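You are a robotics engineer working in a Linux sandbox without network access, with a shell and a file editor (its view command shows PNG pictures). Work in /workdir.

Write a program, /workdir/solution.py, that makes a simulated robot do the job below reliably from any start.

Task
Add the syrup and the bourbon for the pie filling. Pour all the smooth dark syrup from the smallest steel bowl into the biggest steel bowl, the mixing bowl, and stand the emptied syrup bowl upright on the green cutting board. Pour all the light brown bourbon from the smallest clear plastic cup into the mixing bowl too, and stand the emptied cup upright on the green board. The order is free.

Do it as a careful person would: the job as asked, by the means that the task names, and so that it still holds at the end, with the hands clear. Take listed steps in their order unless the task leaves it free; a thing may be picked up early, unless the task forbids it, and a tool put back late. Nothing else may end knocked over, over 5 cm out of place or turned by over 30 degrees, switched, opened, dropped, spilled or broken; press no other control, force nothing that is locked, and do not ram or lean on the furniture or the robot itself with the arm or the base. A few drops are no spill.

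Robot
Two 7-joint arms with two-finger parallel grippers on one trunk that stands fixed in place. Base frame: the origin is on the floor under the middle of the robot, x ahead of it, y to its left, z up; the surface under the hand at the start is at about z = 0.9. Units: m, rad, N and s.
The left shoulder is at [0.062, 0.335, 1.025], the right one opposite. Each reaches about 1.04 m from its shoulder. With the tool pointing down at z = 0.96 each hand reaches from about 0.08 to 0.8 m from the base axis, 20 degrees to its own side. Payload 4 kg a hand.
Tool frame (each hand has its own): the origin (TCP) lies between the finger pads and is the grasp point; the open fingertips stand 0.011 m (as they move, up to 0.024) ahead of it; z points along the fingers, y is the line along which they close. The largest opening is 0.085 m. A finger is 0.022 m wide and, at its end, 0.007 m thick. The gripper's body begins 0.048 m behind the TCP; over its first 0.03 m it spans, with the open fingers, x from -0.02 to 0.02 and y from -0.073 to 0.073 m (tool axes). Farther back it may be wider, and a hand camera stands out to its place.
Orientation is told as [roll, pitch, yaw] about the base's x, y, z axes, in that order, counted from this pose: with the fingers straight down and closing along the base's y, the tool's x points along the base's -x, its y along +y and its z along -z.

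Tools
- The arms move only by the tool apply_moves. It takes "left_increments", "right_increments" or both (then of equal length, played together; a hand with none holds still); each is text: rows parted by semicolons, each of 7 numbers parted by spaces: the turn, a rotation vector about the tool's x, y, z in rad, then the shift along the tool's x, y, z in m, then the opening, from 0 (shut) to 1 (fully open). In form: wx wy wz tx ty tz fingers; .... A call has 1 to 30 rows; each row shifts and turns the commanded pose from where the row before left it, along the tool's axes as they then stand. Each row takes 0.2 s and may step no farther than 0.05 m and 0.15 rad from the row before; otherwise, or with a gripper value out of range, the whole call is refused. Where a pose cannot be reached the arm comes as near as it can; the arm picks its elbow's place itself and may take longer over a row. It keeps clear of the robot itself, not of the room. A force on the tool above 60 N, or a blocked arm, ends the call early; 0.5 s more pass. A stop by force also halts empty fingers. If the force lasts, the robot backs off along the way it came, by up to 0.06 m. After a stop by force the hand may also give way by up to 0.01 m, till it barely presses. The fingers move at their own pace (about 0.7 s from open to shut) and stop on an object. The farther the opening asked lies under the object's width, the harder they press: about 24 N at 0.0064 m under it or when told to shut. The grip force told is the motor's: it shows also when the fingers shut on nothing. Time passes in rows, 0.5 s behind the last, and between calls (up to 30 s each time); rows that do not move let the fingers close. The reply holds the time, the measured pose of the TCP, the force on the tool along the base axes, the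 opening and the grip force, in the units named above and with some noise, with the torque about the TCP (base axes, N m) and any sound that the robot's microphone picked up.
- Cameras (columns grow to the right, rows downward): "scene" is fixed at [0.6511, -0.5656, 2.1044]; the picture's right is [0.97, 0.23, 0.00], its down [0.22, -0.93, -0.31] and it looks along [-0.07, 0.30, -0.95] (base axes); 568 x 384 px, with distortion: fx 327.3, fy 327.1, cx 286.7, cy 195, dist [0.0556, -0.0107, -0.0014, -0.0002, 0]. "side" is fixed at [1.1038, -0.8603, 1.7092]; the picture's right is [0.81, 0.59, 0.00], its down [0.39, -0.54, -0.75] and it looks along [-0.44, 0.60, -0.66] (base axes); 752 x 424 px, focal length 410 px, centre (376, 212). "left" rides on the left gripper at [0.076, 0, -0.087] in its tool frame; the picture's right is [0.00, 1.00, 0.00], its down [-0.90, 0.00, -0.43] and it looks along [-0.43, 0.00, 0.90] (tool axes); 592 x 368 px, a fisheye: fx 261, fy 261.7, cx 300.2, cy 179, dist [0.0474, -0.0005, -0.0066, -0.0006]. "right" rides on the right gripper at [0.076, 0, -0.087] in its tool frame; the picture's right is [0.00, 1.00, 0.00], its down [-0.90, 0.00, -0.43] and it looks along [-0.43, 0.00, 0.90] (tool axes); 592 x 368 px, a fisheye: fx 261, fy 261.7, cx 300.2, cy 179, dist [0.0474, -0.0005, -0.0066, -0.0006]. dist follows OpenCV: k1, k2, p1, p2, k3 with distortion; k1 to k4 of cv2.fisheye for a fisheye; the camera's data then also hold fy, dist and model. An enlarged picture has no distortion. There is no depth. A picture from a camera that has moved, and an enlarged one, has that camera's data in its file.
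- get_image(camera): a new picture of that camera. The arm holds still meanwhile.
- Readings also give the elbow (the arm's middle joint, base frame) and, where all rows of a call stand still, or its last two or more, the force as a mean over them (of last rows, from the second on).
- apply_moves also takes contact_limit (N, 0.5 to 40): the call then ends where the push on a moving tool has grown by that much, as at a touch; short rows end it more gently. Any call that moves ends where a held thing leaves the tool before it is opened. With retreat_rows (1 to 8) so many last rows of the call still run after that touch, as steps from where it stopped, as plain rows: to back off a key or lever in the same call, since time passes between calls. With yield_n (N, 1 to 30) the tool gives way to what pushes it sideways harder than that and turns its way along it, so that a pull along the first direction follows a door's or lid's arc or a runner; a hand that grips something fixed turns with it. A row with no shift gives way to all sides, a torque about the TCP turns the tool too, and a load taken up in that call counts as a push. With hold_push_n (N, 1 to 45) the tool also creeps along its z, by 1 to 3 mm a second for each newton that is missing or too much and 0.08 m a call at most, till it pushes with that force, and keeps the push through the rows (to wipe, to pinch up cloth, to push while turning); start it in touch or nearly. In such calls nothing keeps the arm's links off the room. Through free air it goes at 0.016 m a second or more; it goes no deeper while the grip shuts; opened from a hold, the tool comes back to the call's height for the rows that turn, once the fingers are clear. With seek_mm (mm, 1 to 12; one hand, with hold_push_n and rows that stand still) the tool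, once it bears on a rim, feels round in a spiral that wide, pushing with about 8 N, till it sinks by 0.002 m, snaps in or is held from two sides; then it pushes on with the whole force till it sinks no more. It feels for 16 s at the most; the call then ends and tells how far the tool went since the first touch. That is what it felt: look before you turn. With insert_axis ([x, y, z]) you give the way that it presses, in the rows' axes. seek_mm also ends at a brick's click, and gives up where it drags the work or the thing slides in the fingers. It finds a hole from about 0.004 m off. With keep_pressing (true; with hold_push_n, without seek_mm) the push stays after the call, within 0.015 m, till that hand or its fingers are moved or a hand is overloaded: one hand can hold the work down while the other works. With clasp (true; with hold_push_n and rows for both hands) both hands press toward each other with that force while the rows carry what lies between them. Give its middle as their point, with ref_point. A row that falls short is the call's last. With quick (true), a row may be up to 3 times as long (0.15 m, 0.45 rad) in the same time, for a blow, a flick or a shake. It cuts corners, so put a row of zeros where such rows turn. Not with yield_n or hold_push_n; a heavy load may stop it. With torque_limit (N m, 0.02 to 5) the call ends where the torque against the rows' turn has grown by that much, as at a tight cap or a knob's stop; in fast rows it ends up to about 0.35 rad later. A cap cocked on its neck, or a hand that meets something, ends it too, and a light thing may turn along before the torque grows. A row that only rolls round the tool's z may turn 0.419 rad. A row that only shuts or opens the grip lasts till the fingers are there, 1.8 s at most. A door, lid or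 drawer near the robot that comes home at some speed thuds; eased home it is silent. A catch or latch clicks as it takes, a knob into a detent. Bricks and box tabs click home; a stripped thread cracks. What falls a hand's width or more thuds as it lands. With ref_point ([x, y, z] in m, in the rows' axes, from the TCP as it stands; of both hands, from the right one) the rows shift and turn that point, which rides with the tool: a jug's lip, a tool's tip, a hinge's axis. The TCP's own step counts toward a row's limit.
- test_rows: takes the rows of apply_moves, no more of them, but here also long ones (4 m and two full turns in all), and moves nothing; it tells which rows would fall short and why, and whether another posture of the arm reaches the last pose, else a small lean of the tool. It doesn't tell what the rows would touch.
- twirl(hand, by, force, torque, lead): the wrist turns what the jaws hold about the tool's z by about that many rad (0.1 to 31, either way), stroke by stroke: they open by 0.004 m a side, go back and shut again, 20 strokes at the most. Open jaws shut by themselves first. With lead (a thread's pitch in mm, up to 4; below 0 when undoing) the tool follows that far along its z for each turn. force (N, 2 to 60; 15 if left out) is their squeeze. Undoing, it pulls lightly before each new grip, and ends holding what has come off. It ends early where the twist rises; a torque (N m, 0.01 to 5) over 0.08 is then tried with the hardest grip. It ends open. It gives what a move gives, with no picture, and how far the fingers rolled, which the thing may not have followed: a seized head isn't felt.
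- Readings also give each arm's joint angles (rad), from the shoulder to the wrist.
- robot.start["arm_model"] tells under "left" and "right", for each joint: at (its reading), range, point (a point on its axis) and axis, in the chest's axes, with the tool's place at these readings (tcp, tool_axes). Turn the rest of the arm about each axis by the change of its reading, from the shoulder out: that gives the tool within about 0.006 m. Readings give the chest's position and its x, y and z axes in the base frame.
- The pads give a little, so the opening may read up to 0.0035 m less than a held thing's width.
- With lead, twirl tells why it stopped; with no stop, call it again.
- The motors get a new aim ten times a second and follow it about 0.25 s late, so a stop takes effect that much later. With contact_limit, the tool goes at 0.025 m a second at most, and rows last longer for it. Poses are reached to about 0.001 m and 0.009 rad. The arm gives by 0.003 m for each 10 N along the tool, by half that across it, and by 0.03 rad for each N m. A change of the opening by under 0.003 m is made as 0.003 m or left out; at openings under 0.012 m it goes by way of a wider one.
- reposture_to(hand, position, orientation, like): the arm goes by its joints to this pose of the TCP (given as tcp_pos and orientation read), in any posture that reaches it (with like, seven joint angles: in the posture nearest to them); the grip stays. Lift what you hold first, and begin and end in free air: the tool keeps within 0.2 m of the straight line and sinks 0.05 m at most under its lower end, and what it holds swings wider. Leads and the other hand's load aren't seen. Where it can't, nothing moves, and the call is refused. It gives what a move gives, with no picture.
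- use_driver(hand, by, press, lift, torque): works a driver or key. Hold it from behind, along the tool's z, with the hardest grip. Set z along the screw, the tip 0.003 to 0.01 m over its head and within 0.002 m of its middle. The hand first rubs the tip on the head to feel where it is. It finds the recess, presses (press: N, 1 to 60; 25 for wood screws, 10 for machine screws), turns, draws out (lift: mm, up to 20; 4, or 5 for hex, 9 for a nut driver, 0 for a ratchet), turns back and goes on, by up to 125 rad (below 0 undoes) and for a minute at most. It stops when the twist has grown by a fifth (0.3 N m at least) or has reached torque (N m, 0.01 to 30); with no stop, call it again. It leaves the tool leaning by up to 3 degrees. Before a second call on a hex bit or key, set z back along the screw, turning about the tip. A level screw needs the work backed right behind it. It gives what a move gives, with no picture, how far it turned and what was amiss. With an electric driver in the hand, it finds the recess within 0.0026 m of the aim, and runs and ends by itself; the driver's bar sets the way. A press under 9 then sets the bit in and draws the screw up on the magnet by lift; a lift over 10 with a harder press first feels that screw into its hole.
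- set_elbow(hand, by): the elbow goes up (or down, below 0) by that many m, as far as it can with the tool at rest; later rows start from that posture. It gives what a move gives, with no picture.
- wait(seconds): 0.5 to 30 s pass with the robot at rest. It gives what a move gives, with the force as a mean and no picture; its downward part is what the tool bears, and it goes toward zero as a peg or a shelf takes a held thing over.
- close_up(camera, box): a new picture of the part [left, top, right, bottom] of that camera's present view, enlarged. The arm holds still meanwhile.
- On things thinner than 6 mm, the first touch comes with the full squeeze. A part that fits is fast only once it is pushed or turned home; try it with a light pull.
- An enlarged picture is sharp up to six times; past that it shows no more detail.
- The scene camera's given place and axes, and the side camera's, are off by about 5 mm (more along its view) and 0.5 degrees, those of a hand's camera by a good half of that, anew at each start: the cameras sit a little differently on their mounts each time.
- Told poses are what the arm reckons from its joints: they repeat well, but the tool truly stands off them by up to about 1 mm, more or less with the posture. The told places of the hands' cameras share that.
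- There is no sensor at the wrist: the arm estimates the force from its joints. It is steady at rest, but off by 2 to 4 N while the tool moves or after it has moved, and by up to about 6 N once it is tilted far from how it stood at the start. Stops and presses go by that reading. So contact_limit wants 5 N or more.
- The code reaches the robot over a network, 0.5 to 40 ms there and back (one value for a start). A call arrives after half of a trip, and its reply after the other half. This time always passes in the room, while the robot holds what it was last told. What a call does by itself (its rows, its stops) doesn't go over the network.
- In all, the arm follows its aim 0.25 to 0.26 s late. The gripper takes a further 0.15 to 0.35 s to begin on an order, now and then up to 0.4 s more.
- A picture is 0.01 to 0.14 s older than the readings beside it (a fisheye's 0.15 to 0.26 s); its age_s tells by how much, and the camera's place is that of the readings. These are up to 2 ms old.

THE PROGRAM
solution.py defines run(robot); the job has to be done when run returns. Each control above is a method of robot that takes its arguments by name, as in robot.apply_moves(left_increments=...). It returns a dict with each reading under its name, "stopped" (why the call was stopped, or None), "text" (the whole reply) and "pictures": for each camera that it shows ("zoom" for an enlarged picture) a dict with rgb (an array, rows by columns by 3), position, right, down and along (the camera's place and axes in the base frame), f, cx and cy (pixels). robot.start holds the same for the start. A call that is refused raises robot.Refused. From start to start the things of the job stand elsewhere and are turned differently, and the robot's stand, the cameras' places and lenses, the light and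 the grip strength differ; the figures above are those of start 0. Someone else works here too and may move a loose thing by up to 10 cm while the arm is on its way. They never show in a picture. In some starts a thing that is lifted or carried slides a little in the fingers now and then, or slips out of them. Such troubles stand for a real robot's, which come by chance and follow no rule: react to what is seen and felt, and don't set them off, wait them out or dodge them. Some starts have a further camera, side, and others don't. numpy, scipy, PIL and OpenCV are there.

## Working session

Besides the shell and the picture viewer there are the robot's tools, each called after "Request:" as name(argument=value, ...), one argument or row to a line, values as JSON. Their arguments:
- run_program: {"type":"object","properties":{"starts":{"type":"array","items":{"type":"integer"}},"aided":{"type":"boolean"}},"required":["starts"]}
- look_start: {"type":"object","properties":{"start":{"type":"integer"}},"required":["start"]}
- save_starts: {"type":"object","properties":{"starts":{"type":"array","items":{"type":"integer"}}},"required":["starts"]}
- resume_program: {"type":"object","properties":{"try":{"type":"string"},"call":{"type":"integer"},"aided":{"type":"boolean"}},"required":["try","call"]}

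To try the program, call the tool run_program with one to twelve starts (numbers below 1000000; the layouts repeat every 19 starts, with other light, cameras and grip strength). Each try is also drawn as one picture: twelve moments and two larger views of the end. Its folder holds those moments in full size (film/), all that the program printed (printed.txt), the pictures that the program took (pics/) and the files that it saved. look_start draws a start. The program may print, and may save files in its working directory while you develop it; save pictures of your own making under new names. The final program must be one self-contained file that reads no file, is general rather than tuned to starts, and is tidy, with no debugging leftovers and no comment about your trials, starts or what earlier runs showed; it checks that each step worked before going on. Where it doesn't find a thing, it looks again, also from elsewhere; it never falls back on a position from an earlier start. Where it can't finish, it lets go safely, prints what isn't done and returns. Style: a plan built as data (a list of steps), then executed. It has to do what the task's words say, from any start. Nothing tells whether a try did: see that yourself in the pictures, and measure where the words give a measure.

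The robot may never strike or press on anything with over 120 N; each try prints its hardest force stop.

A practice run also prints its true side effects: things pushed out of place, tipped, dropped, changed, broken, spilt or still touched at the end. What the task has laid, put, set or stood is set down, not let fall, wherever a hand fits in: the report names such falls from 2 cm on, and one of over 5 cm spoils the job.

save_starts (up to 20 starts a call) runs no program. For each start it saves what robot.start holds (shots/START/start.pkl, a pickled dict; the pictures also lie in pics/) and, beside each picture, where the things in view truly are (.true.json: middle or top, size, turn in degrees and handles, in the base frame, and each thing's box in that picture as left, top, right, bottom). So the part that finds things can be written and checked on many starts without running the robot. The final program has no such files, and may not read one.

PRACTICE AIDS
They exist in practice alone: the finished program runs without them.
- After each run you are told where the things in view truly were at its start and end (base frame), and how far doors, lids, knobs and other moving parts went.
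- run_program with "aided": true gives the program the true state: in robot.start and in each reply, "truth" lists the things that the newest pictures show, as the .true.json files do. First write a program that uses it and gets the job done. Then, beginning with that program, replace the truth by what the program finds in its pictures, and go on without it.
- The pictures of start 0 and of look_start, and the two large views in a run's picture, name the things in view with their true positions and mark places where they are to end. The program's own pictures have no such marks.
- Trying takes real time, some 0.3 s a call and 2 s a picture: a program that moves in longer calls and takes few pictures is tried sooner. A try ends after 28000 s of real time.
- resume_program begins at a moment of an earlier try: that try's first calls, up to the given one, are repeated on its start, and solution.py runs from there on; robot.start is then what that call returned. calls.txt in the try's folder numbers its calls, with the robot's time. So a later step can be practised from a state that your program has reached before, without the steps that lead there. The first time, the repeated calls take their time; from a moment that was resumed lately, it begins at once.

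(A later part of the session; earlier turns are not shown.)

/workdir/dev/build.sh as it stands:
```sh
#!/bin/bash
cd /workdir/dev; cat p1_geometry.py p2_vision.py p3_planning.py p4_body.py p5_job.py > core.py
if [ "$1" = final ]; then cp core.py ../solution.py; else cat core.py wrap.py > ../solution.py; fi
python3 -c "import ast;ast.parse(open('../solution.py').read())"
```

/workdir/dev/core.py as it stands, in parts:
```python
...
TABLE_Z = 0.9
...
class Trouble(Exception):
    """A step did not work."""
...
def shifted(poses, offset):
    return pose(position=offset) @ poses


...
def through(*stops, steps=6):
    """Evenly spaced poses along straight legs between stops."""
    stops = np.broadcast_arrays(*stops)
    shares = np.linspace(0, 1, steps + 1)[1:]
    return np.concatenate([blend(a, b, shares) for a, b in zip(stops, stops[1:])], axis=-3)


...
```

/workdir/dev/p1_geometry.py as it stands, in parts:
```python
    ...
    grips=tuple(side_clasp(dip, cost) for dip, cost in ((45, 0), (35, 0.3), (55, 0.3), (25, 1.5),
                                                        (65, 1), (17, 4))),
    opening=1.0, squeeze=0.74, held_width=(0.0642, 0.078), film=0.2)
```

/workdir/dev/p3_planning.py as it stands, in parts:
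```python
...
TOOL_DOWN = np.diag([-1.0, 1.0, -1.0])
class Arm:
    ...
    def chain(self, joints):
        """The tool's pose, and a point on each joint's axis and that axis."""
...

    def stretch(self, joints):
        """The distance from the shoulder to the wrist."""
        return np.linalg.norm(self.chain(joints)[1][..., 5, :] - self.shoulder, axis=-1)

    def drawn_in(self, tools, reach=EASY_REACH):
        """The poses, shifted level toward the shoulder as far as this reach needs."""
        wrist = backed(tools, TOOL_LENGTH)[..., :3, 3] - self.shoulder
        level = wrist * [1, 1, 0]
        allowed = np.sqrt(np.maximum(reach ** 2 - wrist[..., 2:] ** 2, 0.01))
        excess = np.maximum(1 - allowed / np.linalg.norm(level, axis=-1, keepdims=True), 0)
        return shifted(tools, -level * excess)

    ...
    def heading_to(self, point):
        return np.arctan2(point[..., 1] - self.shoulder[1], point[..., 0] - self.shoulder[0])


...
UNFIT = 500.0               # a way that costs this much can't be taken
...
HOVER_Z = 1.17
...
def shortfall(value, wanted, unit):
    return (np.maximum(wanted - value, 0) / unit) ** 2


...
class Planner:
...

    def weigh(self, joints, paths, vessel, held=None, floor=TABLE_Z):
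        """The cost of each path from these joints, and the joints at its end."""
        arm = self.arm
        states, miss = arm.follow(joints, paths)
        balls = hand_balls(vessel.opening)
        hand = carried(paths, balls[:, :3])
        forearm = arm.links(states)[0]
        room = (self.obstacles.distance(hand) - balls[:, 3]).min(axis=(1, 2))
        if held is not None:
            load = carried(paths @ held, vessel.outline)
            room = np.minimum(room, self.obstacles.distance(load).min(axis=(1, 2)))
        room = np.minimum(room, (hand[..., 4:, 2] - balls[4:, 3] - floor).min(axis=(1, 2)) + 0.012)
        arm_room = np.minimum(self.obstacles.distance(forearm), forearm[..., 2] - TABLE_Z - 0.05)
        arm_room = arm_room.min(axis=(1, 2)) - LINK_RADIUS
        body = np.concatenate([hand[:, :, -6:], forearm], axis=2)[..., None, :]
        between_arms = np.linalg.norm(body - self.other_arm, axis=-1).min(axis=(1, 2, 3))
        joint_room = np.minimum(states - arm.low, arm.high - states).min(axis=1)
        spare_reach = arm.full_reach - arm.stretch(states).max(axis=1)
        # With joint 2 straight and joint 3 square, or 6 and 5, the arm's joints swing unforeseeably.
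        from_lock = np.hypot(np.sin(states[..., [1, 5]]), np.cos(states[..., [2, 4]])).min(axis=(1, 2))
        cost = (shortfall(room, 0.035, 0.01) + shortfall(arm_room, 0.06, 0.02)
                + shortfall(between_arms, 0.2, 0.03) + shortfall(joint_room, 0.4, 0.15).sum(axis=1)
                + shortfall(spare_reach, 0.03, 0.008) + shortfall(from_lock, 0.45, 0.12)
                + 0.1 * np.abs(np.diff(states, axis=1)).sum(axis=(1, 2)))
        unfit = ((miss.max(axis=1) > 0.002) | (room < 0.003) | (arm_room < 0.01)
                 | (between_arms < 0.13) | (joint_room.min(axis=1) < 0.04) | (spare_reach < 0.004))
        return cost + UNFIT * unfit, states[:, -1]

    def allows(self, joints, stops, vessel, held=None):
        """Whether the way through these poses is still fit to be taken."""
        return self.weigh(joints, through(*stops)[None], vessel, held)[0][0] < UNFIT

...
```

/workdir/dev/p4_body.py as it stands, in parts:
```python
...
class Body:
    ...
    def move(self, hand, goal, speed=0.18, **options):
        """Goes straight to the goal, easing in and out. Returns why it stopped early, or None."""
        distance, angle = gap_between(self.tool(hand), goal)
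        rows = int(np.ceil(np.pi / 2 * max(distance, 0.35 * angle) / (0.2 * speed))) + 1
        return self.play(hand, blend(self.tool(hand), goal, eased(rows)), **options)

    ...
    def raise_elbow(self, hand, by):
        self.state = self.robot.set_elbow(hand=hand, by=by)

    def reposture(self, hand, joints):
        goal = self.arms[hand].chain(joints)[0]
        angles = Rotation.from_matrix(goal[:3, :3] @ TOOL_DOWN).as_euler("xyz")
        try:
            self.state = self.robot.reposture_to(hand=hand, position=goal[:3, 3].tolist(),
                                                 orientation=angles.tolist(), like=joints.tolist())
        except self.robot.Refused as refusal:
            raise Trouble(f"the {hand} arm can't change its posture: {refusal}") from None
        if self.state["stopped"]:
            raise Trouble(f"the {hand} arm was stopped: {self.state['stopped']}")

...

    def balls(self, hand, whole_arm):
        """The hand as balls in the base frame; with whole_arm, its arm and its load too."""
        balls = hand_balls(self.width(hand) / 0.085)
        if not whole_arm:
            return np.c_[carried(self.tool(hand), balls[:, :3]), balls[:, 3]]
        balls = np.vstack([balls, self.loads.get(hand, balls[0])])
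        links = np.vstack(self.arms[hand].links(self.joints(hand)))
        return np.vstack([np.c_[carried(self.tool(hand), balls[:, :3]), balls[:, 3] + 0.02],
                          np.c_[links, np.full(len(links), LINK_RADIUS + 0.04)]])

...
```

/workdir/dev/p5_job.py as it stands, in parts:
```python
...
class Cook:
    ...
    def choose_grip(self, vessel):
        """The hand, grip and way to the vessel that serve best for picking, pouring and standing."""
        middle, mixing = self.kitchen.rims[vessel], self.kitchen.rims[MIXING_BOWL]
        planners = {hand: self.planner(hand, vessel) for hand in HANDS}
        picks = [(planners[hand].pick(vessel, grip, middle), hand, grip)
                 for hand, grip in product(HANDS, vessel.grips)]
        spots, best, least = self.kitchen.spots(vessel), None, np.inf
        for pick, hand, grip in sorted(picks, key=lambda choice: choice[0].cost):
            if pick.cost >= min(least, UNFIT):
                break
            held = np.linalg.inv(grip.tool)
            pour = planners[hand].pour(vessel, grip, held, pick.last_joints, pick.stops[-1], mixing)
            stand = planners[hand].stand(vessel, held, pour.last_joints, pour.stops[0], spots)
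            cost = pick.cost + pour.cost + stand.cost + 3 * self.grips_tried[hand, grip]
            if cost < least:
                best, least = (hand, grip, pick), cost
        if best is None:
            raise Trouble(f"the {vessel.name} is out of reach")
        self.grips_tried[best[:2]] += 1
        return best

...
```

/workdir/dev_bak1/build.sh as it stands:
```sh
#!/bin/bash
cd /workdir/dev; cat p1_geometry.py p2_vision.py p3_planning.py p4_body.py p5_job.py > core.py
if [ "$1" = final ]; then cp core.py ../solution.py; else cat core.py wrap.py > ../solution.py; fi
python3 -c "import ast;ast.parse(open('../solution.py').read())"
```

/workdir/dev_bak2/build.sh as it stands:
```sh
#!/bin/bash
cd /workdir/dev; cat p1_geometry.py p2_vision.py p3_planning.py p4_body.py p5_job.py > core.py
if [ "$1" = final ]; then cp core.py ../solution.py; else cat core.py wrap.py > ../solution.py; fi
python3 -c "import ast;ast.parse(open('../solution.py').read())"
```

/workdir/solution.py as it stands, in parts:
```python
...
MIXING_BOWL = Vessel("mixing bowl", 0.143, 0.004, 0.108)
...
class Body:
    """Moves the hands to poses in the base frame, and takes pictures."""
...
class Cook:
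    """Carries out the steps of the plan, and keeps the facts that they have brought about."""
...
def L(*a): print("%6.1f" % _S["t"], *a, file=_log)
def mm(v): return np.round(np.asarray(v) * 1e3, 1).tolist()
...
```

```bash
cd /workdir/dev; python3 - <<'E'
def sub(f,a,b,n=1):
    s=open(f).read(); assert s.count(a)>=1,(f,a); open(f,'w').write(s.replace(a,b) if n==0 else s.replace(a,b,n))
sub('p3_planning.py','''    def weigh(self, joints, paths, vessel, held=None, floor=TABLE_Z):
        """The cost of each path from these joints, and the joints at its end."""''','''    def weigh(self, joints, paths, vessel, held=None, floor=TABLE_Z, reserve=0.004):
        """The cost of each path from these joints, and the joints at its end.

        A path is fit only with a reserve of room and reach, for aiming it anew on the way.
        """''')
s=open('p3_planning.py').read()
a=s.index('        cost = (shortfall(room, 0.035'); b=s.index('        return cost + UNFIT * unfit')
s=s[:a]+'''        cost = (shortfall(room, 0.035, 0.01) + shortfall(room, 0.01, 0.002)
                + shortfall(arm_room, 0.06, 0.02) + shortfall(between_arms, 0.2, 0.03)
                + shortfall(joint_room, 0.4, 0.15).sum(axis=1) + shortfall(spare_reach, 0.03, 0.008)
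                + shortfall(from_lock, 0.45, 0.12) + 0.1 * np.abs(np.diff(states, axis=1)).sum(axis=(1, 2)))
        spare = np.min([room + 0.001, spare_reach, arm_room - 0.006, between_arms - 0.125,
                        0.1 * joint_room.min(axis=1)], axis=0)
        unfit = (miss.max(axis=1) > 0.002) | (spare < reserve)
'''+s[b:]
open('p3_planning.py','w').write(s)
sub('p3_planning.py','through(*stops)[None], vessel, held)[0][0] < UNFIT','through(*stops)[None], vessel, held, reserve=0.0)[0][0] < UNFIT')
sub('p5_job.py','3 * self.grips_tried','6 * self.grips_tried')
s=open('p4_body.py').read()
a=s.index('    def reposture('); b=s.index('    def balls(')
s=s[:a]+'''    def swing(self, hand, joints):
        goal = self.arms[hand].chain(joints)[0]
        angles = Rotation.from_matrix(goal[:3, :3] @ TOOL_DOWN).as_euler("xyz")
        self.state = self.robot.reposture_to(hand=hand, position=goal[:3, 3].tolist(),
                                             orientation=angles.tolist(), like=joints.tolist())
        if self.state["stopped"]:
            raise Trouble(f"the {hand} arm was stopped: {self.state['stopped']}")

    def reposture(self, hand, joints):
        """Goes to these joint angles; by way of a high posture where one swing would be too wide."""
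        arm = self.arms[hand]
        try:
            self.swing(hand, joints)
        except self.robot.Refused:
            ends = arm.chain(np.array([self.joints(hand), joints]))[0][:, :3, 3]
            self.swing(hand, arm.held_high(arm.heading_to(ends).mean()))
            self.swing(hand, joints)

    def park(self, hand):
        """Takes the arm out to its own side, clear of the other arm and of the cameras' view."""
        arm = self.arms[hand]
        joints = arm.held_high(np.radians(65) * np.sign(arm.shoulder[1]))
        if np.abs(self.joints(hand) - joints).max() < 0.2:
            return
        tool = self.tool(hand)
        if tool[2, 3] < HOVER_Z - 0.02:
            high = arm.drawn_in(shifted(tool, (HOVER_Z - tool[2, 3]) * Z))
            if self.move(hand, high):
                self.raise_elbow(hand, 0.2)
                stopped = self.move(hand, high)
                if self.tool(hand)[2, 3] < HOVER_Z - 0.05:
                    raise Trouble(f"the {hand} hand can't rise: {stopped}")
        self.reposture(hand, joints)

'''+s[b:]
open('p4_body.py','w').write(s)
sub('p3_planning.py','''    def stretch(self''','''    def held_high(self, heading):
        """Joints that hold the hand well over everything on the table."""
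        return np.array([heading * self.axes[0, 2], 0.05, 0, 1.35, 0, 1.3, -0.7])

    def stretch(self''')
E
./build.sh; python3 t_plan.py $(seq 0 9) > a.txt &  python3 t_plan.py $(seq 10 18) 22 41 > b.txt; wait; cat a.txt b.txt
```

```text
0 l0 pick 0.2 pour 3.1 stand 0.3 at [-0.18 -0.16] room 33 (3s) | l0 pick 0.1 pour 3.2 stand 0.3 at [-0.23 -0.02] room 40 (2s)
1 l0 pick 0.1 pour 3.0 stand 0.3 at [-0.18 -0.16] room 33 (3s) | r2 pick 2.2 pour 3.4 stand 1.4 at [-0.22  0.05] room 44 (3s)
2 l0 pick 0.1 pour 3.0 stand 1.3 at [-0.23  0.06] room 26 (3s) | l0 pick 0.1 pour 3.2 stand 0.4 at [-0.22 -0.2 ] room 36 (3s)
3 l0 pick 0.1 pour 3.1 stand 0.3 at [-0.18 -0.16] room 33 (3s) | r2 pick 15.2 pour 3.4 stand 1.4 at [-0.22  0.05] room 44 (2s)
4 r0 pick 0.1 pour 3.4 stand 1.1 at [-0.22 -0.11] room 31 (5s) | r1 pick 0.5 pour 3.6 stand 1.8 at [-0.22  0.04] room 44 (2s)
5 l0 pick 0.2 pour 3.1 stand 0.3 at [-0.19 -0.17] room 36 (3s) | r0 pick 0.1 pour 3.4 stand 6.4 at [ 0.13 -0.41] room 19 (2s)
6 l0 pick 0.1 pour 3.0 stand 0.3 at [-0.19 -0.17] room 36 (3s) | l0 pick 0.1 pour 3.0 stand 0.6 at [-0.23 -0.  ] room 40 (2s)
7 l0 pick 0.1 pour 3.0 stand 0.3 at [-0.19 -0.16] room 33 (3s) | r4 pick 1.6 pour 3.5 stand 0.6 at [-0.22  0.05] room 44 (3s)
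8 l0 pick 0.1 pour 3.0 stand 0.3 at [-0.19 -0.17] room 36 (4s) | r2 pick 1.1 pour 3.2 stand 1.6 at [-0.22  0.05] room 44 (2s)
9 l0 pick 0.2 pour 3.1 stand 1.5 at [-0.23  0.06] room 26 (4s) | r0 pick 0.1 pour 3.3 stand 1.3 at [-0.15 -0.16] room 36 (4s)
10 l0 pick 0.2 pour 3.0 stand 0.4 at [-0.18 -0.16] room 33 (3s) | l3 pick 4.2 pour 3.1 stand 0.7 at [-0.22  0.05] room 44 (2s)
11 l0 pick 0.2 pour 2.9 stand 0.3 at [-0.19 -0.17] room 36 (4s) | r1 pick 0.4 pour 3.4 stand 2.3 at [-0.22  0.05] room 44 (2s)
12 l0 pick 0.2 pour 3.1 stand 0.3 at [-0.19 -0.17] room 36 (3s) | r3 pick 4.9 pour 3.2 stand 8.3 at [-0.23 -0.35] room 18 (2s)
13 l0 pick 0.1 pour 3.0 stand 0.3 at [-0.19 -0.17] room 36 (4s) | r2 pick 0.4 pour 3.4 stand 2.0 at [-0.22  0.05] room 44 (3s)
14 l0 pick 0.1 pour 3.0 stand 1.3 at [-0.23  0.06] room 26 (3s) | l0 pick 0.1 pour 3.2 stand 0.4 at [-0.22 -0.2 ] room 36 (3s)
15 l0 pick 0.1 pour 3.0 stand 1.5 at [-0.23  0.06] room 26 (3s) | r0 pick 0.1 pour 3.2 stand 0.8 at [-0.15 -0.16] room 36 (2s)
16 l3 pick 0.1 pour 3.3 stand 0.7 at [-0.22 -0.17] room 29 (3s) | r1 pick 1.4 pour 3.3 stand 1.5 at [-0.22  0.04] room 44 (1s)
17 l0 pick 0.1 pour 3.0 stand 1.5 at [-0.23  0.06] room 26 (3s) | r1 pick 0.4 pour 3.6 stand 0.5 at [-0.18 -0.15] room 47 (2s)
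18 l0 pick 0.1 pour 3.0 stand 0.4 at [-0.18 -0.16] room 33 (2s) | r2 pick 0.4 pour 3.4 stand 1.4 at [-0.22  0.05] room 44 (2s)Traceback (most recent call last):
  File "/workdir/dev/t_plan.py", line 22, in <module>
    c,T=world(s); k=c.kitchen; o=[]
        ~~~~~^^^
  File "/workdir/dev/t_plan.py", line 5, in world
    st=pickle.load(open(f'../shots/{s}/start.pkl','rb')); T={}
                   ~~~~^^^^^^^^^^^^^^^^^^^^^^^^^^^^^^^^
FileNotFoundError: [Errno 2] No such file or directory: '../shots/22/start.pkl'
```

```bash
cd /workdir; sed -i 's/(65, 1), (17, 4))/(60, 0.7), (65, 1), (17, 4))/' dev/p1_geometry.py; dev/build.sh; (cd dev; python3 t_plan.py 3 1 7 8); grep -h "TRUTH" runs/021_*/log.txt | cut -c1-140 | head -20; for d in runs/021_*; do echo $d $(grep -m1 "held.*syrup" $d/log.txt | sed 's/.*exp-true//; s/brown.*//') "|" $(grep -m1 "held.*bourbon" $d/log.txt | sed 's/.*exp-true//; s/brown.*//') $(grep "held.*bourbon" $d/log.txt | sed 's/.* w (//; s/) lean.*//' | tr '\n' ';'); done; grep -h "held.*syrup" runs/021_*/log.txt | awk '{print $9,$10}' | sort | uniq -c | head -5
```

```text
3 l0 pick 0.1 pour 3.1 stand 0.3 at [-0.18 -0.16] room 33 (2s) | r4 pick 8.1 pour 3.3 stand 1.1 at [-0.22  0.05] room 44 (1s)
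1 l0 pick 0.1 pour 3.0 stand 0.3 at [-0.18 -0.16] room 33 (2s) | r2 pick 2.2 pour 3.4 stand 1.4 at [-0.22  0.05] room 44 (3s)
7 l0 pick 0.1 pour 3.0 stand 0.3 at [-0.19 -0.16] room 33 (2s) | r5 pick 1.6 pour 3.5 stand 0.6 at [-0.22  0.05] room 44 (3s)
8 l0 pick 0.1 pour 3.0 stand 0.3 at [-0.19 -0.17] room 36 (4s) | r2 pick 1.1 pour 3.2 stand 1.6 at [-0.22  0.05] room 44 (2s)
  45.9   TRUTH moved syrup bowl [0.738, 0.374, 0.924] -> [0.74, 0.372, 0.925] 2
 245.5   TRUTH moved portion cup [0.796, 0.032, 0.923] -> [0.799, 0.032, 0.923] 0
  46.1   TRUTH moved syrup bowl [0.846, 0.273, 0.924] -> [0.846, 0.269, 0.925] 2
  44.5   TRUTH moved syrup bowl [0.935, 0.241, 0.924] -> [0.933, 0.237, 0.926] 3
  43.2   TRUTH moved syrup bowl [0.756, 0.299, 0.924] -> [0.759, 0.298, 0.925] 2
  51.2   TRUTH moved syrup bowl [0.738, 0.265, 0.924] -> [0.741, 0.266, 0.927] 1
  40.5   TRUTH moved syrup bowl [0.881, 0.215, 0.924] -> [0.878, 0.21, 0.925] 2
 136.4   TRUTH moved portion cup [0.853, 0.047, 0.923] -> [0.853, 0.044, 0.923] 0
  45.8   TRUTH moved syrup bowl [0.91, 0.201, 0.924] -> [0.91, 0.196, 0.926] 2
runs/021_start22 [-4.4, 2.8, -0.6] est-true [-2.2, 0.6, 2.0] | [-0.6, 1.6, -0.2] est-true [0.6, 1.9, 1.5] 0.0664, 10.0;0.0664, 9.5;0.0664, 9.6;0.0664, 10.1;0.0664, 10.1;
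runs/021_start24 [-1.5, 3.3, -0.4] est-true [1.1, -0.2, 0.9] | [2.9, 0.4, -0.1] est-true [2.9, 0.0, 1.3] 0.0664, 12.7;0.066, 12.6;0.0656, 9.9;0.0656, 9.1;0.0656, 9.8;
runs/021_start26 [-2.2, 3.1, -0.3] est-true [-0.8, 1.8, -2.0] | [0.1, -0.3, 0.2] est-true [2.0, 1.2, 3.3] 0.0664, 9.7;0.0659, 9.6;0.0659, 9.6;0.0659, 9.1;0.0659, 9.0;
runs/021_start28 [-0.5, 3.2, -0.9] est-true [-1.0, 3.2, 0.8] | [0.2, 0.5, -0.2] est-true [2.1, 1.2, 2.2] 0.0664, 10.5;0.0664, 10.5;0.0664, 11.0;0.0664, 10.9;0.0664, 11.3;
runs/021_start29 [-1.7, 2.3, -1.0] est-true [-0.9, 0.9, 2.4] | [-1.1, -1.6, -0.5] est-true [-1.5, -1.4, 3.9] 0.0659, 9.2;0.0659, 9.2;0.0659, 9.6;0.0659, 9.5;0.0659, 9.4;
runs/021_start30 [-5.1, 1.0, 0.4] est-true [-2.7, 0.8, 2.8] | [2.5, -1.2, 0.1] est-true [1.0, -1.2, 2.9] 0.0657, 9.2;0.0653, 8.4;0.0653, 7.4;0.0653, 7.6;0.0653, 7.9;
runs/021_start33 [-2.5, 3.3, 0.6] est-true [1.6, 1.1, -3.2] | [-0.0, 0.5, -0.9] est-true [-0.1, -3.0, 0.4] 0.0669, 9.7;0.0669, 9.6;0.0669, 9.9;0.0669, 9.7;0.0669, 9.7;
runs/021_start35 [-2.5, -1.2, -0.1] est-true [-4.9, -2.9, -1.1] | [-0.4, -0.9, -0.1] est-true [0.5, -0.9, 1.5] 0.066, 13.8;0.066, 14.2;0.066, 14.9;0.066, 14.1;0.066, 14.5;
runs/021_start37 [-1.6, 1.6, -0.6] est-true [0.5, -1.5, 0.5] | [1.0, -0.0, 0.1] est-true [2.7, -0.7, 2.0] 0.0664, 12.6;0.0664, 13.1;0.0664, 13.4;0.0664, 13.7;0.0664, 13.4;
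runs/021_start41 [-3.9, 2.4, -0.6] est-true [-2.0, 1.8, -0.3] | [0.5, -1.3, -0.6] est-true [0.3, -0.7, 3.3] 0.0656, 13.1;0.0656, 13.2;0.0656, 13.5;0.0656, 13.0;0.0656, 8.5;
      1 (0.0035, 19.9)
      1 (0.0041, 20.0)
      1 (0.0041, 20.9)
      1 (0.0043, 20.7)
      1 (0.0043, 21.0)
```

```bash
cd /workdir/dev; cat > wrap2.py <<'E'

# ======== pretend that things were moved (practice only)
_rng = None; _done = set()
_init0 = Body.__init__
def _init(self, robot):
    global _rng
    _rng = np.random.default_rng(int(abs(robot.start["pictures"]["scene"]["position"][0]) * 1e5))
    robot.start = dict(robot.start, pictures={k: v for k, v in robot.start["pictures"].items() if k != "side"})
    _init0(self, robot)
Body.__init__ = _init
def _off(size):
    a = _rng.uniform(0, 6.28); return size * np.array([np.cos(a), np.sin(a), 0])
_cg = Cook.choose_grip
def _choose(self, vessel):
    if vessel.name not in _done:
        _done.add(vessel.name); o = _off(_rng.choice([0.025, 0.04, 0.055, 0.075, 0.1])); L("FAKE", vessel.name, mm(o))
        self.kitchen.rims[vessel] = self.kitchen.rims[vessel] + o
    return _cg(self, vessel)
Cook.choose_grip = _choose
_co = Cook.carry_over
def _carry(self, vessel):
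    g = self.glance_at_mixing_bowl
    def fake():
        g(); o = _off(_rng.choice([0.03, 0.06, 0.1])); L("FAKE mixing", mm(o)); self.kitchen.rims[MIXING_BOWL] = self.kitchen.rims[MIXING_BOWL] + o
    if "m" + vessel.name not in _done: _done.add("m" + vessel.name); self.glance_at_mixing_bowl = fake
    try: return _co(self, vessel)
    finally: self.__dict__.pop("glance_at_mixing_bowl", None)
Cook.carry_over = _carry
E
./build.sh; cat wrap2.py >> ../solution.py; python3 -c "import ast;ast.parse(open('../solution.py').read())"; rm -rf ../dev_bak3; cp -r ../dev ../dev_bak3
```

```text
(no output)
```

Request:
run_program(
  starts=[60,43,44,48,49,50,52,55,38,39],
  aided=true,
)

```text
start 60: the program ran to its end; ended at 248 s after 150 calls; force stops 0; side effects: none; picture: runs/022_start60/film.png
truly, at the start (base frame, m): syrup bowl middle [0.738, 0.374, 0.924], turned -17.0 degrees; mixing bowl middle [0.525, -0.248, 0.969], turned 90.0 degrees; green cutting board top [0.467, -0.414, 0.914], turned 90.0 degrees; portion cup middle [0.796, 0.032, 0.923], turned 29.0 degrees; egg bowl middle [0.408, -0.03, 0.929], turned 90.0 degrees; egg yolk middle [0.396, -0.05, 0.909]; egg yolk middle [0.397, -0.009, 0.909]; pecan bowl middle [0.52, 0.195, 0.926], turned 90.0 degrees; egg yolk middle [0.432, -0.03, 0.909]; side towel middle [0.275, 0.301, 0.919], its own corners [[0.189, 0.183, 0.932], [0.227, 0.198, 0.925], [0.308, 0.196, 0.932], [0.302, 0.191, 0.927]], 15% lying open; sugar cup middle [0.56, 0.002, 0.938], turned 90.0 degrees; chocolate chip bowl middle [0.438, 0.354, 0.929], turned 90.0 degrees
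truly, at the end (base frame, m): syrup bowl middle [0.303, -0.348, 0.939], turned -60.0 degrees; mixing bowl middle [0.525, -0.248, 0.969], turned 90.0 degrees; green cutting board top [0.467, -0.414, 0.914], turned 90.0 degrees; portion cup middle [0.3, -0.197, 0.938], turned -35.0 degrees; balloon whisk middle [0.479, -0.533, 0.942], turned -2.0 degrees; rubber spatula middle [0.472, -0.649, 0.92], turned 1.0 degrees; pastry shell middle [0.517, -0.937, 0.927], turned 90.0 degrees; tart dish middle [0.517, -0.937, 0.922], turned 90.0 degrees
Trouble in the step 'pick up the syrup bowl': the syrup bowl is no longer where it was.
Trouble in the step 'pick up the bourbon cup': the bourbon cup is out of reach.
The job is done.

start 43: the program ran to its end; ended at 259 s after 196 calls; force stops 0; side effects: none; picture: runs/022_start43/film.png
truly, at the start (base frame, m): syrup bowl middle [0.846, 0.273, 0.924], turned -83.0 degrees; mixing bowl middle [0.525, -0.198, 0.969], turned 90.0 degrees; green cutting board top [0.467, -0.364, 0.914], turned 90.0 degrees; portion cup middle [0.916, -0.227, 0.923], turned -36.0 degrees; chocolate chip bowl middle [0.438, 0.404, 0.929], turned 90.0 degrees; side towel middle [0.275, 0.351, 0.919], its own corners [[0.189, 0.233, 0.932], [0.226, 0.248, 0.925], [0.308, 0.246, 0.932], [0.302, 0.242, 0.927]], 15% lying open; pecan bowl middle [0.52, 0.245, 0.926], turned 90.0 degrees; egg yolk middle [0.397, 0.041, 0.909]; egg bowl middle [0.408, 0.02, 0.929], turned 90.0 degrees; egg yolk middle [0.432, 0.02, 0.909]; sugar cup middle [0.56, 0.052, 0.938], turned 90.0 degrees; egg yolk middle [0.396, 0.0, 0.909]; butter cup middle [0.663, 0.113, 0.938], turned 90.0 degrees; cutting board middle [0.467, -0.364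, 0.908], turned 92.0 degrees; non-slip mat middle [0.514, -0.335, 0.901], turned 91.0 degrees
truly, at the end (base frame, m): syrup bowl middle [0.308, -0.327, 0.939], turned -115.0 degrees; mixing bowl middle [0.525, -0.198, 0.969], turned 90.0 degrees; green cutting board top [0.467, -0.364, 0.914], turned 90.0 degrees; portion cup middle [0.424, -0.393, 0.938], turned 39.0 degrees; rubber spatula middle [0.472, -0.599, 0.92], turned 2.0 degrees; balloon whisk middle [0.479, -0.483, 0.942], turned -2.0 degrees; pastry shell middle [0.517, -0.887, 0.927], turned 90.0 degrees; tart dish middle [0.517, -0.887, 0.922], turned 90.0 degrees; sheet pan middle [0.517, -0.905, 0.913], turned 87.0 degrees
Trouble in the step 'pick up the syrup bowl': the syrup bowl is no longer where it was.
Trouble in the step 'pour the syrup into the mixing bowl': the mixing bowl is no longer where it was.
Trouble in the step 'pour the syrup into the mixing bowl': the mixing bowl is no longer where it was.
Trouble in the step 'pour the syrup into the mixing bowl': the mixing bowl is no longer where it was.
Trouble in the step 'pour the syrup into the mixing bowl': the mixing bowl is no longer where it was.
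Trouble in the step 'pour the syrup into the mixing bowl': the mixing bowl is no longer where it was.
Trouble in the step 'pick up the bourbon cup': the bourbon cup is no longer where it was.
Not done: pick up the syrup bowl.
Not done: pour the syrup into the mixing bowl.
Not done: stand the syrup bowl on the board.
Not done: see the empty syrup bowl on the board.

start 44: the program ran to its end; ended at 248 s after 156 calls; force stops 0; side effects: none; picture: runs/022_start44/film.png
truly, at the start (base frame, m): syrup bowl middle [0.816, 0.346, 0.924], turned -89.0 degrees; mixing bowl middle [0.525, -0.198, 0.969], turned 90.0 degrees; green cutting board top [0.467, -0.364, 0.914], turned 90.0 degrees; portion cup middle [0.926, 0.146, 0.923], turned 155.0 degrees; egg bowl middle [0.408, 0.02, 0.929], turned 90.0 degrees; egg yolk middle [0.396, 0.0, 0.909]; egg yolk middle [0.432, 0.02, 0.909]; egg yolk middle [0.397, 0.041, 0.909]; chocolate chip bowl middle [0.438, 0.404, 0.929], turned 90.0 degrees; side towel middle [0.275, 0.351, 0.919], its own corners [[0.189, 0.233, 0.932], [0.227, 0.248, 0.925], [0.308, 0.246, 0.932], [0.302, 0.241, 0.927]], 15% lying open; cutting board middle [0.467, -0.364, 0.908], turned 92.0 degrees; sugar cup middle [0.56, 0.052, 0.938], turned 90.0 degrees; non-slip mat middle [0.514, -0.335, 0.901], turned 91.0 degrees
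truly, at the end (base frame, m): syrup bowl middle [0.341, -0.364, 0.939], turned -125.0 degrees; mixing bowl middle [0.525, -0.198, 0.969], turned 90.0 degrees; green cutting board top [0.467, -0.364, 0.914], turned 90.0 degrees; portion cup middle [0.298, -0.195, 0.938], turned 146.0 degrees; rubber spatula middle [0.472, -0.599, 0.92], turned 2.0 degrees; balloon whisk middle [0.479, -0.483, 0.942], turned -2.0 degrees; pastry shell middle [0.517, -0.887, 0.927], turned 90.0 degrees; tart dish middle [0.517, -0.887, 0.922], turned 90.0 degrees; sheet pan middle [0.517, -0.905, 0.913], turned 87.0 degrees
Trouble in the step 'pick up the syrup bowl': the syrup bowl is no longer where it was.
Trouble in the step 'pick up the bourbon cup': the bourbon cup is no longer where it was.
The job is done.

start 48: the program ran to its end; ended at 234 s after 138 calls; force stops 0; side effects: none; picture: runs/022_start48/film.png
truly, at the start (base frame, m): syrup bowl middle [0.756, 0.299, 0.924], turned 135.0 degrees; mixing bowl middle [0.525, -0.248, 0.969], turned 90.0 degrees; green cutting board top [0.467, -0.414, 0.914], turned 90.0 degrees; portion cup middle [0.957, -0.044, 0.923], turned -10.0 degrees; chocolate chip bowl middle [0.438, 0.354, 0.929], turned 90.0 degrees; side towel middle [0.275, 0.301, 0.919], its own corners [[0.189, 0.183, 0.932], [0.227, 0.198, 0.925], [0.308, 0.196, 0.932], [0.302, 0.191, 0.927]], 15% lying open; pecan bowl middle [0.52, 0.195, 0.926], turned 90.0 degrees; egg bowl middle [0.408, -0.03, 0.929], turned 90.0 degrees; egg yolk middle [0.396, -0.05, 0.909]; egg yolk middle [0.397, -0.009, 0.909]; egg yolk middle [0.432, -0.03, 0.909]; sugar cup middle [0.56, 0.002, 0.938], turned 90.0 degrees; butter cup middle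 [0.663, 0.063, 0.938], turned 90.0 degrees; cutting board middle [0.467, -0.414, 0.908], turned 92.0 degrees
truly, at the end (base frame, m): syrup bowl middle [0.333, -0.416, 0.939], turned 48.0 degrees; mixing bowl middle [0.525, -0.248, 0.969], turned 90.0 degrees; portion cup middle [0.298, -0.196, 0.938], turned -47.0 degrees; balloon whisk middle [0.479, -0.533, 0.942], turned -2.0 degrees; rubber spatula middle [0.472, -0.649, 0.92], turned 2.0 degrees; pastry shell middle [0.517, -0.937, 0.927], turned 90.0 degrees; tart dish middle [0.517, -0.937, 0.922], turned 90.0 degrees
Trouble in the step 'pick up the bourbon cup': the bourbon cup is no longer where it was.
The job is done.

start 49: the program ran to its end; ended at 261 s after 154 calls; force stops 0; side effects: none; picture: runs/022_start49/film.png
truly, at the start (base frame, m): syrup bowl middle [0.738, 0.265, 0.924], turned -73.0 degrees; mixing bowl middle [0.525, -0.298, 0.969], turned 90.0 degrees; green cutting board top [0.467, -0.464, 0.914], turned 90.0 degrees; portion cup middle [0.939, -0.098, 0.923], turned -48.0 degrees; chocolate chip bowl middle [0.438, 0.304, 0.929], turned 90.0 degrees; side towel middle [0.275, 0.251, 0.919], its own corners [[0.189, 0.133, 0.932], [0.227, 0.148, 0.925], [0.308, 0.146, 0.932], [0.302, 0.142, 0.927]], 15% lying open; pecan bowl middle [0.52, 0.145, 0.926], turned 90.0 degrees; egg bowl middle [0.408, -0.08, 0.929], turned 90.0 degrees; egg yolk middle [0.396, -0.1, 0.909]; egg yolk middle [0.397, -0.059, 0.909]; egg yolk middle [0.432, -0.08, 0.909]; sugar cup middle [0.56, -0.048, 0.938], turned 90.0 degrees
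truly, at the end (base frame, m): syrup bowl middle [0.29, -0.236, 0.939], turned -149.0 degrees; mixing bowl middle [0.525, -0.298, 0.969], turned 90.0 degrees; green cutting board top [0.467, -0.464, 0.914], turned 90.0 degrees; portion cup middle [0.3, -0.486, 0.938], turned -172.0 degrees; balloon whisk middle [0.479, -0.583, 0.942], turned -2.0 degrees; rubber spatula middle [0.472, -0.699, 0.92], turned 2.0 degrees
Trouble in the step 'pick up the syrup bowl': the syrup bowl is no longer where it was.
Trouble in the step 'pick up the bourbon cup': the bourbon cup is no longer where it was.
The job is done.

start 50: the program ran to its end; ended at 344 s after 236 calls; force stops 0; side effects: none; picture: runs/022_start50/film.png
truly, at the start (base frame, m): syrup bowl middle [0.834, 0.28, 0.924], turned -33.0 degrees; mixing bowl middle [0.525, -0.198, 0.969], turned 90.0 degrees; green cutting board top [0.467, -0.364, 0.914], turned 90.0 degrees; portion cup middle [0.997, -0.172, 0.923], turned -143.0 degrees; chocolate chip bowl middle [0.438, 0.404, 0.929], turned 90.0 degrees; side towel middle [0.275, 0.351, 0.919], its own corners [[0.189, 0.233, 0.932], [0.226, 0.248, 0.925], [0.308, 0.246, 0.932], [0.302, 0.242, 0.927]], 15% lying open; pecan bowl middle [0.52, 0.245, 0.926], turned 90.0 degrees; egg yolk middle [0.397, 0.041, 0.909]; egg bowl middle [0.408, 0.02, 0.929], turned 90.0 degrees; egg yolk middle [0.432, 0.02, 0.909]; sugar cup middle [0.56, 0.052, 0.938], turned 90.0 degrees; egg yolk middle [0.396, 0.0, 0.909]; butter cup middle [0.663, 0.113, 0.938], turned 90.0 degrees; cutting board middle [0.467, -0.364, 0.908], turned 92.0 degrees; non-slip mat middle [0.514, -0.335, 0.901], turned 91.0 degrees; balloon whisk middle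 [0.479, -0.483, 0.942], turned -2.0 degrees
truly, at the end (base frame, m): syrup bowl middle [0.314, -0.323, 0.939], turned -66.0 degrees; mixing bowl middle [0.525, -0.198, 0.969], turned 90.0 degrees; green cutting board top [0.467, -0.364, 0.914], turned 90.0 degrees; portion cup middle [0.303, -0.152, 0.938], turned 169.0 degrees; rubber spatula middle [0.472, -0.599, 0.92], turned 2.0 degrees; balloon whisk middle [0.479, -0.483, 0.942], turned -2.0 degrees; pastry shell middle [0.517, -0.887, 0.927], turned 90.0 degrees; tart dish middle [0.517, -0.887, 0.922], turned 90.0 degrees; sheet pan middle [0.517, -0.905, 0.913], turned 87.0 degrees
Trouble in the step 'pick up the syrup bowl': the syrup bowl is no longer where it was.
Trouble in the step 'pick up the bourbon cup': the bourbon cup is no longer where it was.
Trouble in the step 'stand the bourbon cup on the board': no free place on the board is in reach for the bourbon cup.
The job is done.

start 52: the program ran to its end; ended at 304 s after 182 calls; force stops 0; side effects: none; picture: runs/022_start52/film.png
truly, at the start (base frame, m): syrup bowl middle [0.881, 0.215, 0.924], turned 115.0 degrees; mixing bowl middle [0.475, -0.248, 0.969], turned 90.0 degrees; green cutting board top [0.417, -0.414, 0.914], turned 90.0 degrees; portion cup middle [0.853, 0.047, 0.923], turned 22.0 degrees; egg bowl middle [0.358, -0.03, 0.929], turned 90.0 degrees; egg yolk middle [0.346, -0.05, 0.909]; egg yolk middle [0.382, -0.03, 0.909]; egg yolk middle [0.347, -0.009, 0.909]; chocolate chip bowl middle [0.388, 0.354, 0.929], turned 90.0 degrees; sugar cup middle [0.51, 0.002, 0.938], turned 90.0 degrees; side towel middle [0.225, 0.301, 0.919], its own corners [[0.139, 0.183, 0.932],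 [0.177, 0.198, 0.925], [0.258, 0.196, 0.932], [0.252, 0.191, 0.927]], 15% lying open
truly, at the end (base frame, m): syrup bowl middle [0.234, -0.2, 0.939], turned -12.0 degrees; mixing bowl middle [0.475, -0.248, 0.969], turned 90.0 degrees; green cutting board top [0.417, -0.414, 0.914], turned 90.0 degrees; portion cup middle [0.269, -0.427, 0.938], turned -46.0 degrees; rubber spatula middle [0.422, -0.649, 0.92], turned 2.0 degrees; balloon whisk middle [0.429, -0.533, 0.942], turned -2.0 degrees; pastry shell middle [0.467, -0.937, 0.927], turned 90.0 degrees; tart dish middle [0.467, -0.937, 0.922], turned 90.0 degrees; sheet pan middle [0.467, -0.955, 0.913], turned 87.0 degrees
Trouble in the step 'pick up the bourbon cup': the bourbon cup is no longer where it was.
Trouble in the step 'pour the bourbon into the mixing bowl': the bourbon cup can't be tilted over the mixing bowl from here.
The job is done.

start 55: the program ran to its end; ended at 219 s after 122 calls; force stops 0; side effects: none; picture: runs/022_start55/film.png
truly, at the start (base frame, m): syrup bowl middle [0.83, 0.231, 0.924], turned 25.0 degrees; mixing bowl middle [0.475, -0.298, 0.969], turned 90.0 degrees; green cutting board top [0.417, -0.464, 0.914], turned 90.0 degrees; portion cup middle [0.932, -0.086, 0.923], turned 176.0 degrees; chocolate chip bowl middle [0.388, 0.304, 0.929], turned 90.0 degrees; side towel middle [0.225, 0.251, 0.919], its own corners [[0.139, 0.133, 0.932], [0.176, 0.148, 0.925], [0.258, 0.146, 0.932], [0.252, 0.142, 0.927]], 15% lying open; pecan bowl middle [0.47, 0.145, 0.926], turned 90.0 degrees; egg bowl middle [0.358, -0.08, 0.929], turned 90.0 degrees; egg yolk middle [0.346, -0.1, 0.909]; egg yolk middle [0.382, -0.08, 0.909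]; egg yolk middle [0.347, -0.059, 0.909]; sugar cup middle [0.51, -0.048, 0.938], turned 90.0 degrees; butter cup middle [0.613, 0.013, 0.938], turned 90.0 degrees
truly, at the end (base frame, m): syrup bowl middle [0.234, -0.235, 0.939], turned -104.0 degrees; mixing bowl middle [0.475, -0.298, 0.969], turned 90.0 degrees; green cutting board top [0.417, -0.464, 0.914], turned 90.0 degrees; portion cup middle [0.289, -0.421, 0.938], turned -145.0 degrees; balloon whisk middle [0.429, -0.583, 0.942], turned -2.0 degrees; rubber spatula middle [0.422, -0.699, 0.92], turned 2.0 degrees; pastry shell middle [0.467, -0.987, 0.927], turned 90.0 degrees; tart dish middle [0.467, -0.987, 0.922], turned 90.0 degrees
The job is done.

start 38: the program ran to its end; ended at 261 s after 161 calls; force stops 0; side effects: none; picture: runs/022_start38/film.png
truly, at the start (base frame, m): syrup bowl middle [0.793, 0.238, 0.924], turned -93.0 degrees; mixing bowl middle [0.525, -0.248, 0.969], turned 90.0 degrees; green cutting board top [0.467, -0.414, 0.914], turned 90.0 degrees; portion cup middle [0.855, 0.101, 0.923], turned 119.0 degrees; egg bowl middle [0.408, -0.03, 0.929], turned 90.0 degrees; egg yolk middle [0.396, -0.05, 0.909]; egg yolk middle [0.432, -0.03, 0.909]; egg yolk middle [0.397, -0.009, 0.909]; chocolate chip bowl middle [0.438, 0.354, 0.929], turned 90.0 degrees; side towel middle [0.275, 0.301, 0.919], its own corners [[0.189, 0.183, 0.932], [0.227, 0.198, 0.925], [0.308, 0.196, 0.932], [0.302, 0.191, 0.927]], 15% lying open; sugar cup middle [0.56, 0.002, 0.938], turned 90.0 degrees
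truly, at the end (base frame, m): syrup bowl middle [0.302, -0.357, 0.939], turned -140.0 degrees; mixing bowl middle [0.525, -0.248, 0.969], turned 90.0 degrees; green cutting board top [0.467, -0.414, 0.914], turned 90.0 degrees; portion cup middle [0.302, -0.2, 0.938], turned 147.0 degrees; balloon whisk middle [0.479, -0.533, 0.942], turned -2.0 degrees; rubber spatula middle [0.472, -0.649, 0.92], turned 2.0 degrees; pastry shell middle [0.517, -0.937, 0.927], turned 90.0 degrees; tart dish middle [0.517, -0.937, 0.922], turned 90.0 degrees
Trouble in the step 'pick up the syrup bowl': the syrup bowl is no longer where it was.
Trouble in the step 'pick up the bourbon cup': the bourbon cup is no longer where it was.
The job is done.

start 39: the program ran to its end; ended at 266 s after 157 calls; force stops 0; side effects: none; picture: runs/022_start39/film.png
truly, at the start (base frame, m): syrup bowl middle [0.895, 0.205, 0.924], turned 171.0 degrees; mixing bowl middle [0.525, -0.248, 0.969], turned 90.0 degrees; green cutting board top [0.467, -0.414, 0.914], turned 90.0 degrees; portion cup middle [0.816, 0.02, 0.923], turned 134.0 degrees; egg bowl middle [0.408, -0.03, 0.929], turned 90.0 degrees; egg yolk middle [0.396, -0.05, 0.909]; chocolate chip bowl middle [0.438, 0.354, 0.929], turned 90.0 degrees; egg yolk middle [0.432, -0.03, 0.909]; egg yolk middle [0.397, -0.009, 0.909]; side towel middle [0.275, 0.301, 0.919], its own corners [[0.189, 0.183, 0.932], [0.227, 0.198, 0.925], [0.308, 0.196, 0.932], [0.302, 0.192, 0.927]], 15% lying open; cutting board middle [0.467, -0.414, 0.908], turned 92.0 degrees
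truly, at the end (base frame, m): syrup bowl middle [0.336, -0.411, 0.939], turned 81.0 degrees; mixing bowl middle [0.525, -0.248, 0.969], turned 90.0 degrees; green cutting board top [0.467, -0.414, 0.914], turned 90.0 degrees; portion cup middle [0.305, -0.199, 0.938], turned 77.0 degrees; balloon whisk middle [0.479, -0.533, 0.942], turned -2.0 degrees; rubber spatula middle [0.472, -0.649, 0.92], turned 2.0 degrees; pastry shell middle [0.517, -0.937, 0.927], turned 90.0 degrees; tart dish middle [0.517, -0.937, 0.922], turned 90.0 degrees
Trouble in the step 'stand the syrup bowl on the board': the left hand didn't get there: stopped in row 11 (left hand): the held thing left the tool; the commanded pose is now the measured one.
The syrup bowl fell from the fingers; some of its liquid may be spilt.
The job is done.
```

```bash
cd /workdir; echo == 43; grep -v " board \|others" runs/022_start43/log.txt | cut -c1-200 | sed -n '/way pour/,$p' | head -50
```

```text
== 43
  75.1 way pour cost 3.4 q [0.45, 0.85, -0.48, 0.69, -0.07, 1.0, 0.13] -15.0 204.0
  84.5 held 54 syrup bowl score 0.73 w (0.0055, 20.7) lean exp 0 est 1 true 1 exp-true [-3.4, 2.1, 0.1] est-true [-1.0, -0.8, -1.0] brown 0.43 gap 3 mm 1 deg
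  84.5 measure 55 scene mixing bowl span 110 score 0.32 err [1.7, -1.6] brown 0.00
  84.5 measure 56 left mixing bowl span 110 score 0.38 err [-26.3, -120.0] brown 0.23
  84.5 measure 57 right mixing bowl span 110 score 0.17 err [36.3, -58.5] brown 0.00
  84.5 PRINT Trouble in the step 'pour the syrup into the mixing bowl': the mixing bowl is no longer where it was.
  88.7 measure 61 scene mixing bowl span 110 score 0.34 err [1.6, -1.6] brown 0.00
  88.7 measure 62 left mixing bowl span 110 score 0.36 err [-32.8, -116.0] brown 0.23
  88.7 measure 63 right mixing bowl span 110 score 0.17 err [38.8, -55.8] brown 0.00
  88.7 way pour cost 3.1 q [0.45, 0.85, -0.46, 0.69, -0.09, 1.0, 0.13] -15.0 204.0
  90.2 held 65 syrup bowl score 0.73 w (0.0055, 20.4) lean exp 0 est 1 true 1 exp-true [-3.4, 2.3, 0.2] est-true [-1.1, -0.5, -0.7] brown 0.43 gap 3 mm 1 deg
  90.2 measure 66 scene mixing bowl span 110 score 0.32 err [3.1, -4.1] brown 0.00
  90.2 measure 67 left mixing bowl span 110 score 0.37 err [-23.5, -110.8] brown 0.23
  90.2 measure 68 right mixing bowl span 110 score 0.16 err [36.3, -58.6] brown 0.00
  90.2 PRINT Trouble in the step 'pour the syrup into the mixing bowl': the mixing bowl is no longer where it was.
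  94.3 measure 72 scene mixing bowl span 110 score 0.35 err [1.5, -1.6] brown 0.00
  94.3 measure 73 left mixing bowl span 110 score 0.36 err [-32.7, -106.8] brown 0.23
  94.3 measure 74 right mixing bowl span 110 score 0.17 err [36.6, -57.3] brown 0.00
  94.3 way pour cost 3.1 q [0.45, 0.85, -0.46, 0.69, -0.09, 1.0, 0.13] -15.0 204.0
  95.8 held 76 syrup bowl score 0.73 w (0.0055, 20.5) lean exp 0 est 0 true 1 exp-true [-3.4, 2.1, -0.4] est-true [-1.5, -0.9, -1.6] brown 0.44 gap 3 mm 0 deg
  95.8 measure 77 scene mixing bowl span 110 score 0.32 err [1.7, -1.6] brown 0.00
  95.8 measure 78 left mixing bowl span 110 score 0.38 err [-26.0, -117.4] brown 0.23
  95.8 measure 79 right mixing bowl span 110 score 0.18 err [37.7, -56.1] brown 0.00
  95.8 PRINT Trouble in the step 'pour the syrup into the mixing bowl': the mixing bowl is no longer where it was.
 100.1 measure 83 scene mixing bowl span 110 score 0.34 err [1.6, -1.6] brown 0.00
 100.1 measure 84 left mixing bowl span 110 score 0.36 err [-31.6, -113.4] brown 0.23
 100.1 measure 85 right mixing bowl span 110 score 0.18 err [36.5, -57.3] brown 0.00
 100.1 way pour cost 3.1 q [0.45, 0.85, -0.46, 0.69, -0.09, 1.0, 0.13] -15.0 204.0
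 101.5 held 87 syrup bowl score 0.73 w (0.0055, 21.1) lean exp 0 est 1 true 1 exp-true [-3.9, 2.0, 0.3] est-true [-1.7, -0.8, -1.1] brown 0.44 gap 3 mm 1 deg
 101.5 measure 88 scene mixing bowl span 110 score 0.32 err [3.1, -4.1] brown 0.00
 101.5 measure 89 left mixing bowl span 110 score 0.39 err [-24.9, -117.4] brown 0.23
 101.5 measure 90 right mixing bowl span 110 score 0.17 err [37.7, -56.0] brown 0.00
 101.5 PRINT Trouble in the step 'pour the syrup into the mixing bowl': the mixing bowl is no longer where it was.
 105.6 measure 94 scene mixing bowl span 110 score 0.34 err [1.6, -1.6] brown 0.00
 105.6 measure 95 left mixing bowl span 110 score 0.37 err [-30.1, -116.1] brown 0.23
 105.6 measure 96 right mixing bowl span 110 score 0.18 err [36.4, -58.6] brown 0.00
 105.6 way pour cost 3.1 q [0.45, 0.85, -0.46, 0.69, -0.09, 1.0, 0.13] -15.0 204.0
 107.0 held 98 syrup bowl score 0.73 w (0.0055, 21.0) lean exp 0 est 1 true 1 exp-true [-3.3, 1.9, -0.1] est-true [-1.1, -1.1, -1.7] brown 0.44 gap 3 mm 1 deg
 107.0 measure 99 scene mixing bowl span 110 score 0.32 err [3.1, -4.1] brown 0.00
 107.0 measure 100 left mixing bowl span 110 score 0.38 err [-27.3, -120.0] brown 0.23
 107.0 measure 101 right mixing bowl span 110 score 0.17 err [36.4, -58.6] brown 0.00
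 107.0 PRINT Trouble in the step 'pour the syrup into the mixing bowl': the mixing bowl is no longer where it was.
 111.2 measure 105 scene mixing bowl span 110 score 0.34 err [1.6, -1.6] brown 0.00
 111.2 measure 106 left mixing bowl span 110 score 0.36 err [-31.5, -113.4] brown 0.23
 111.2 measure 107 right mixing bowl span 110 score 0.18 err [36.8, -57.5] brown 0.00
 111.2 way stand cost 0.4 q [-0.11, 0.51, -1.03, 1.3, -0.27, 1.22, 0.69] [ 0.359 -0.163  0.966] [-0.24 -0.65 -0.72]
 116.5 measure 110 scene mixing bowl span 110 score 0.74 err [-2.2, -0.2] brown 0.00
 116.5 NOT ALLOWED
 116.5 way stand cost 0.5 q [1.61, 0.22, 0.15, 1.49, 0.6, 0.93, -1.52] [ 0.32  -0.267  0.966] [ 0.53 -0.45 -0.72]
 123.9 measure 113 scene mixing bowl span 110 score 0.73 err [-0.9, 0.9] brown 0.00
```

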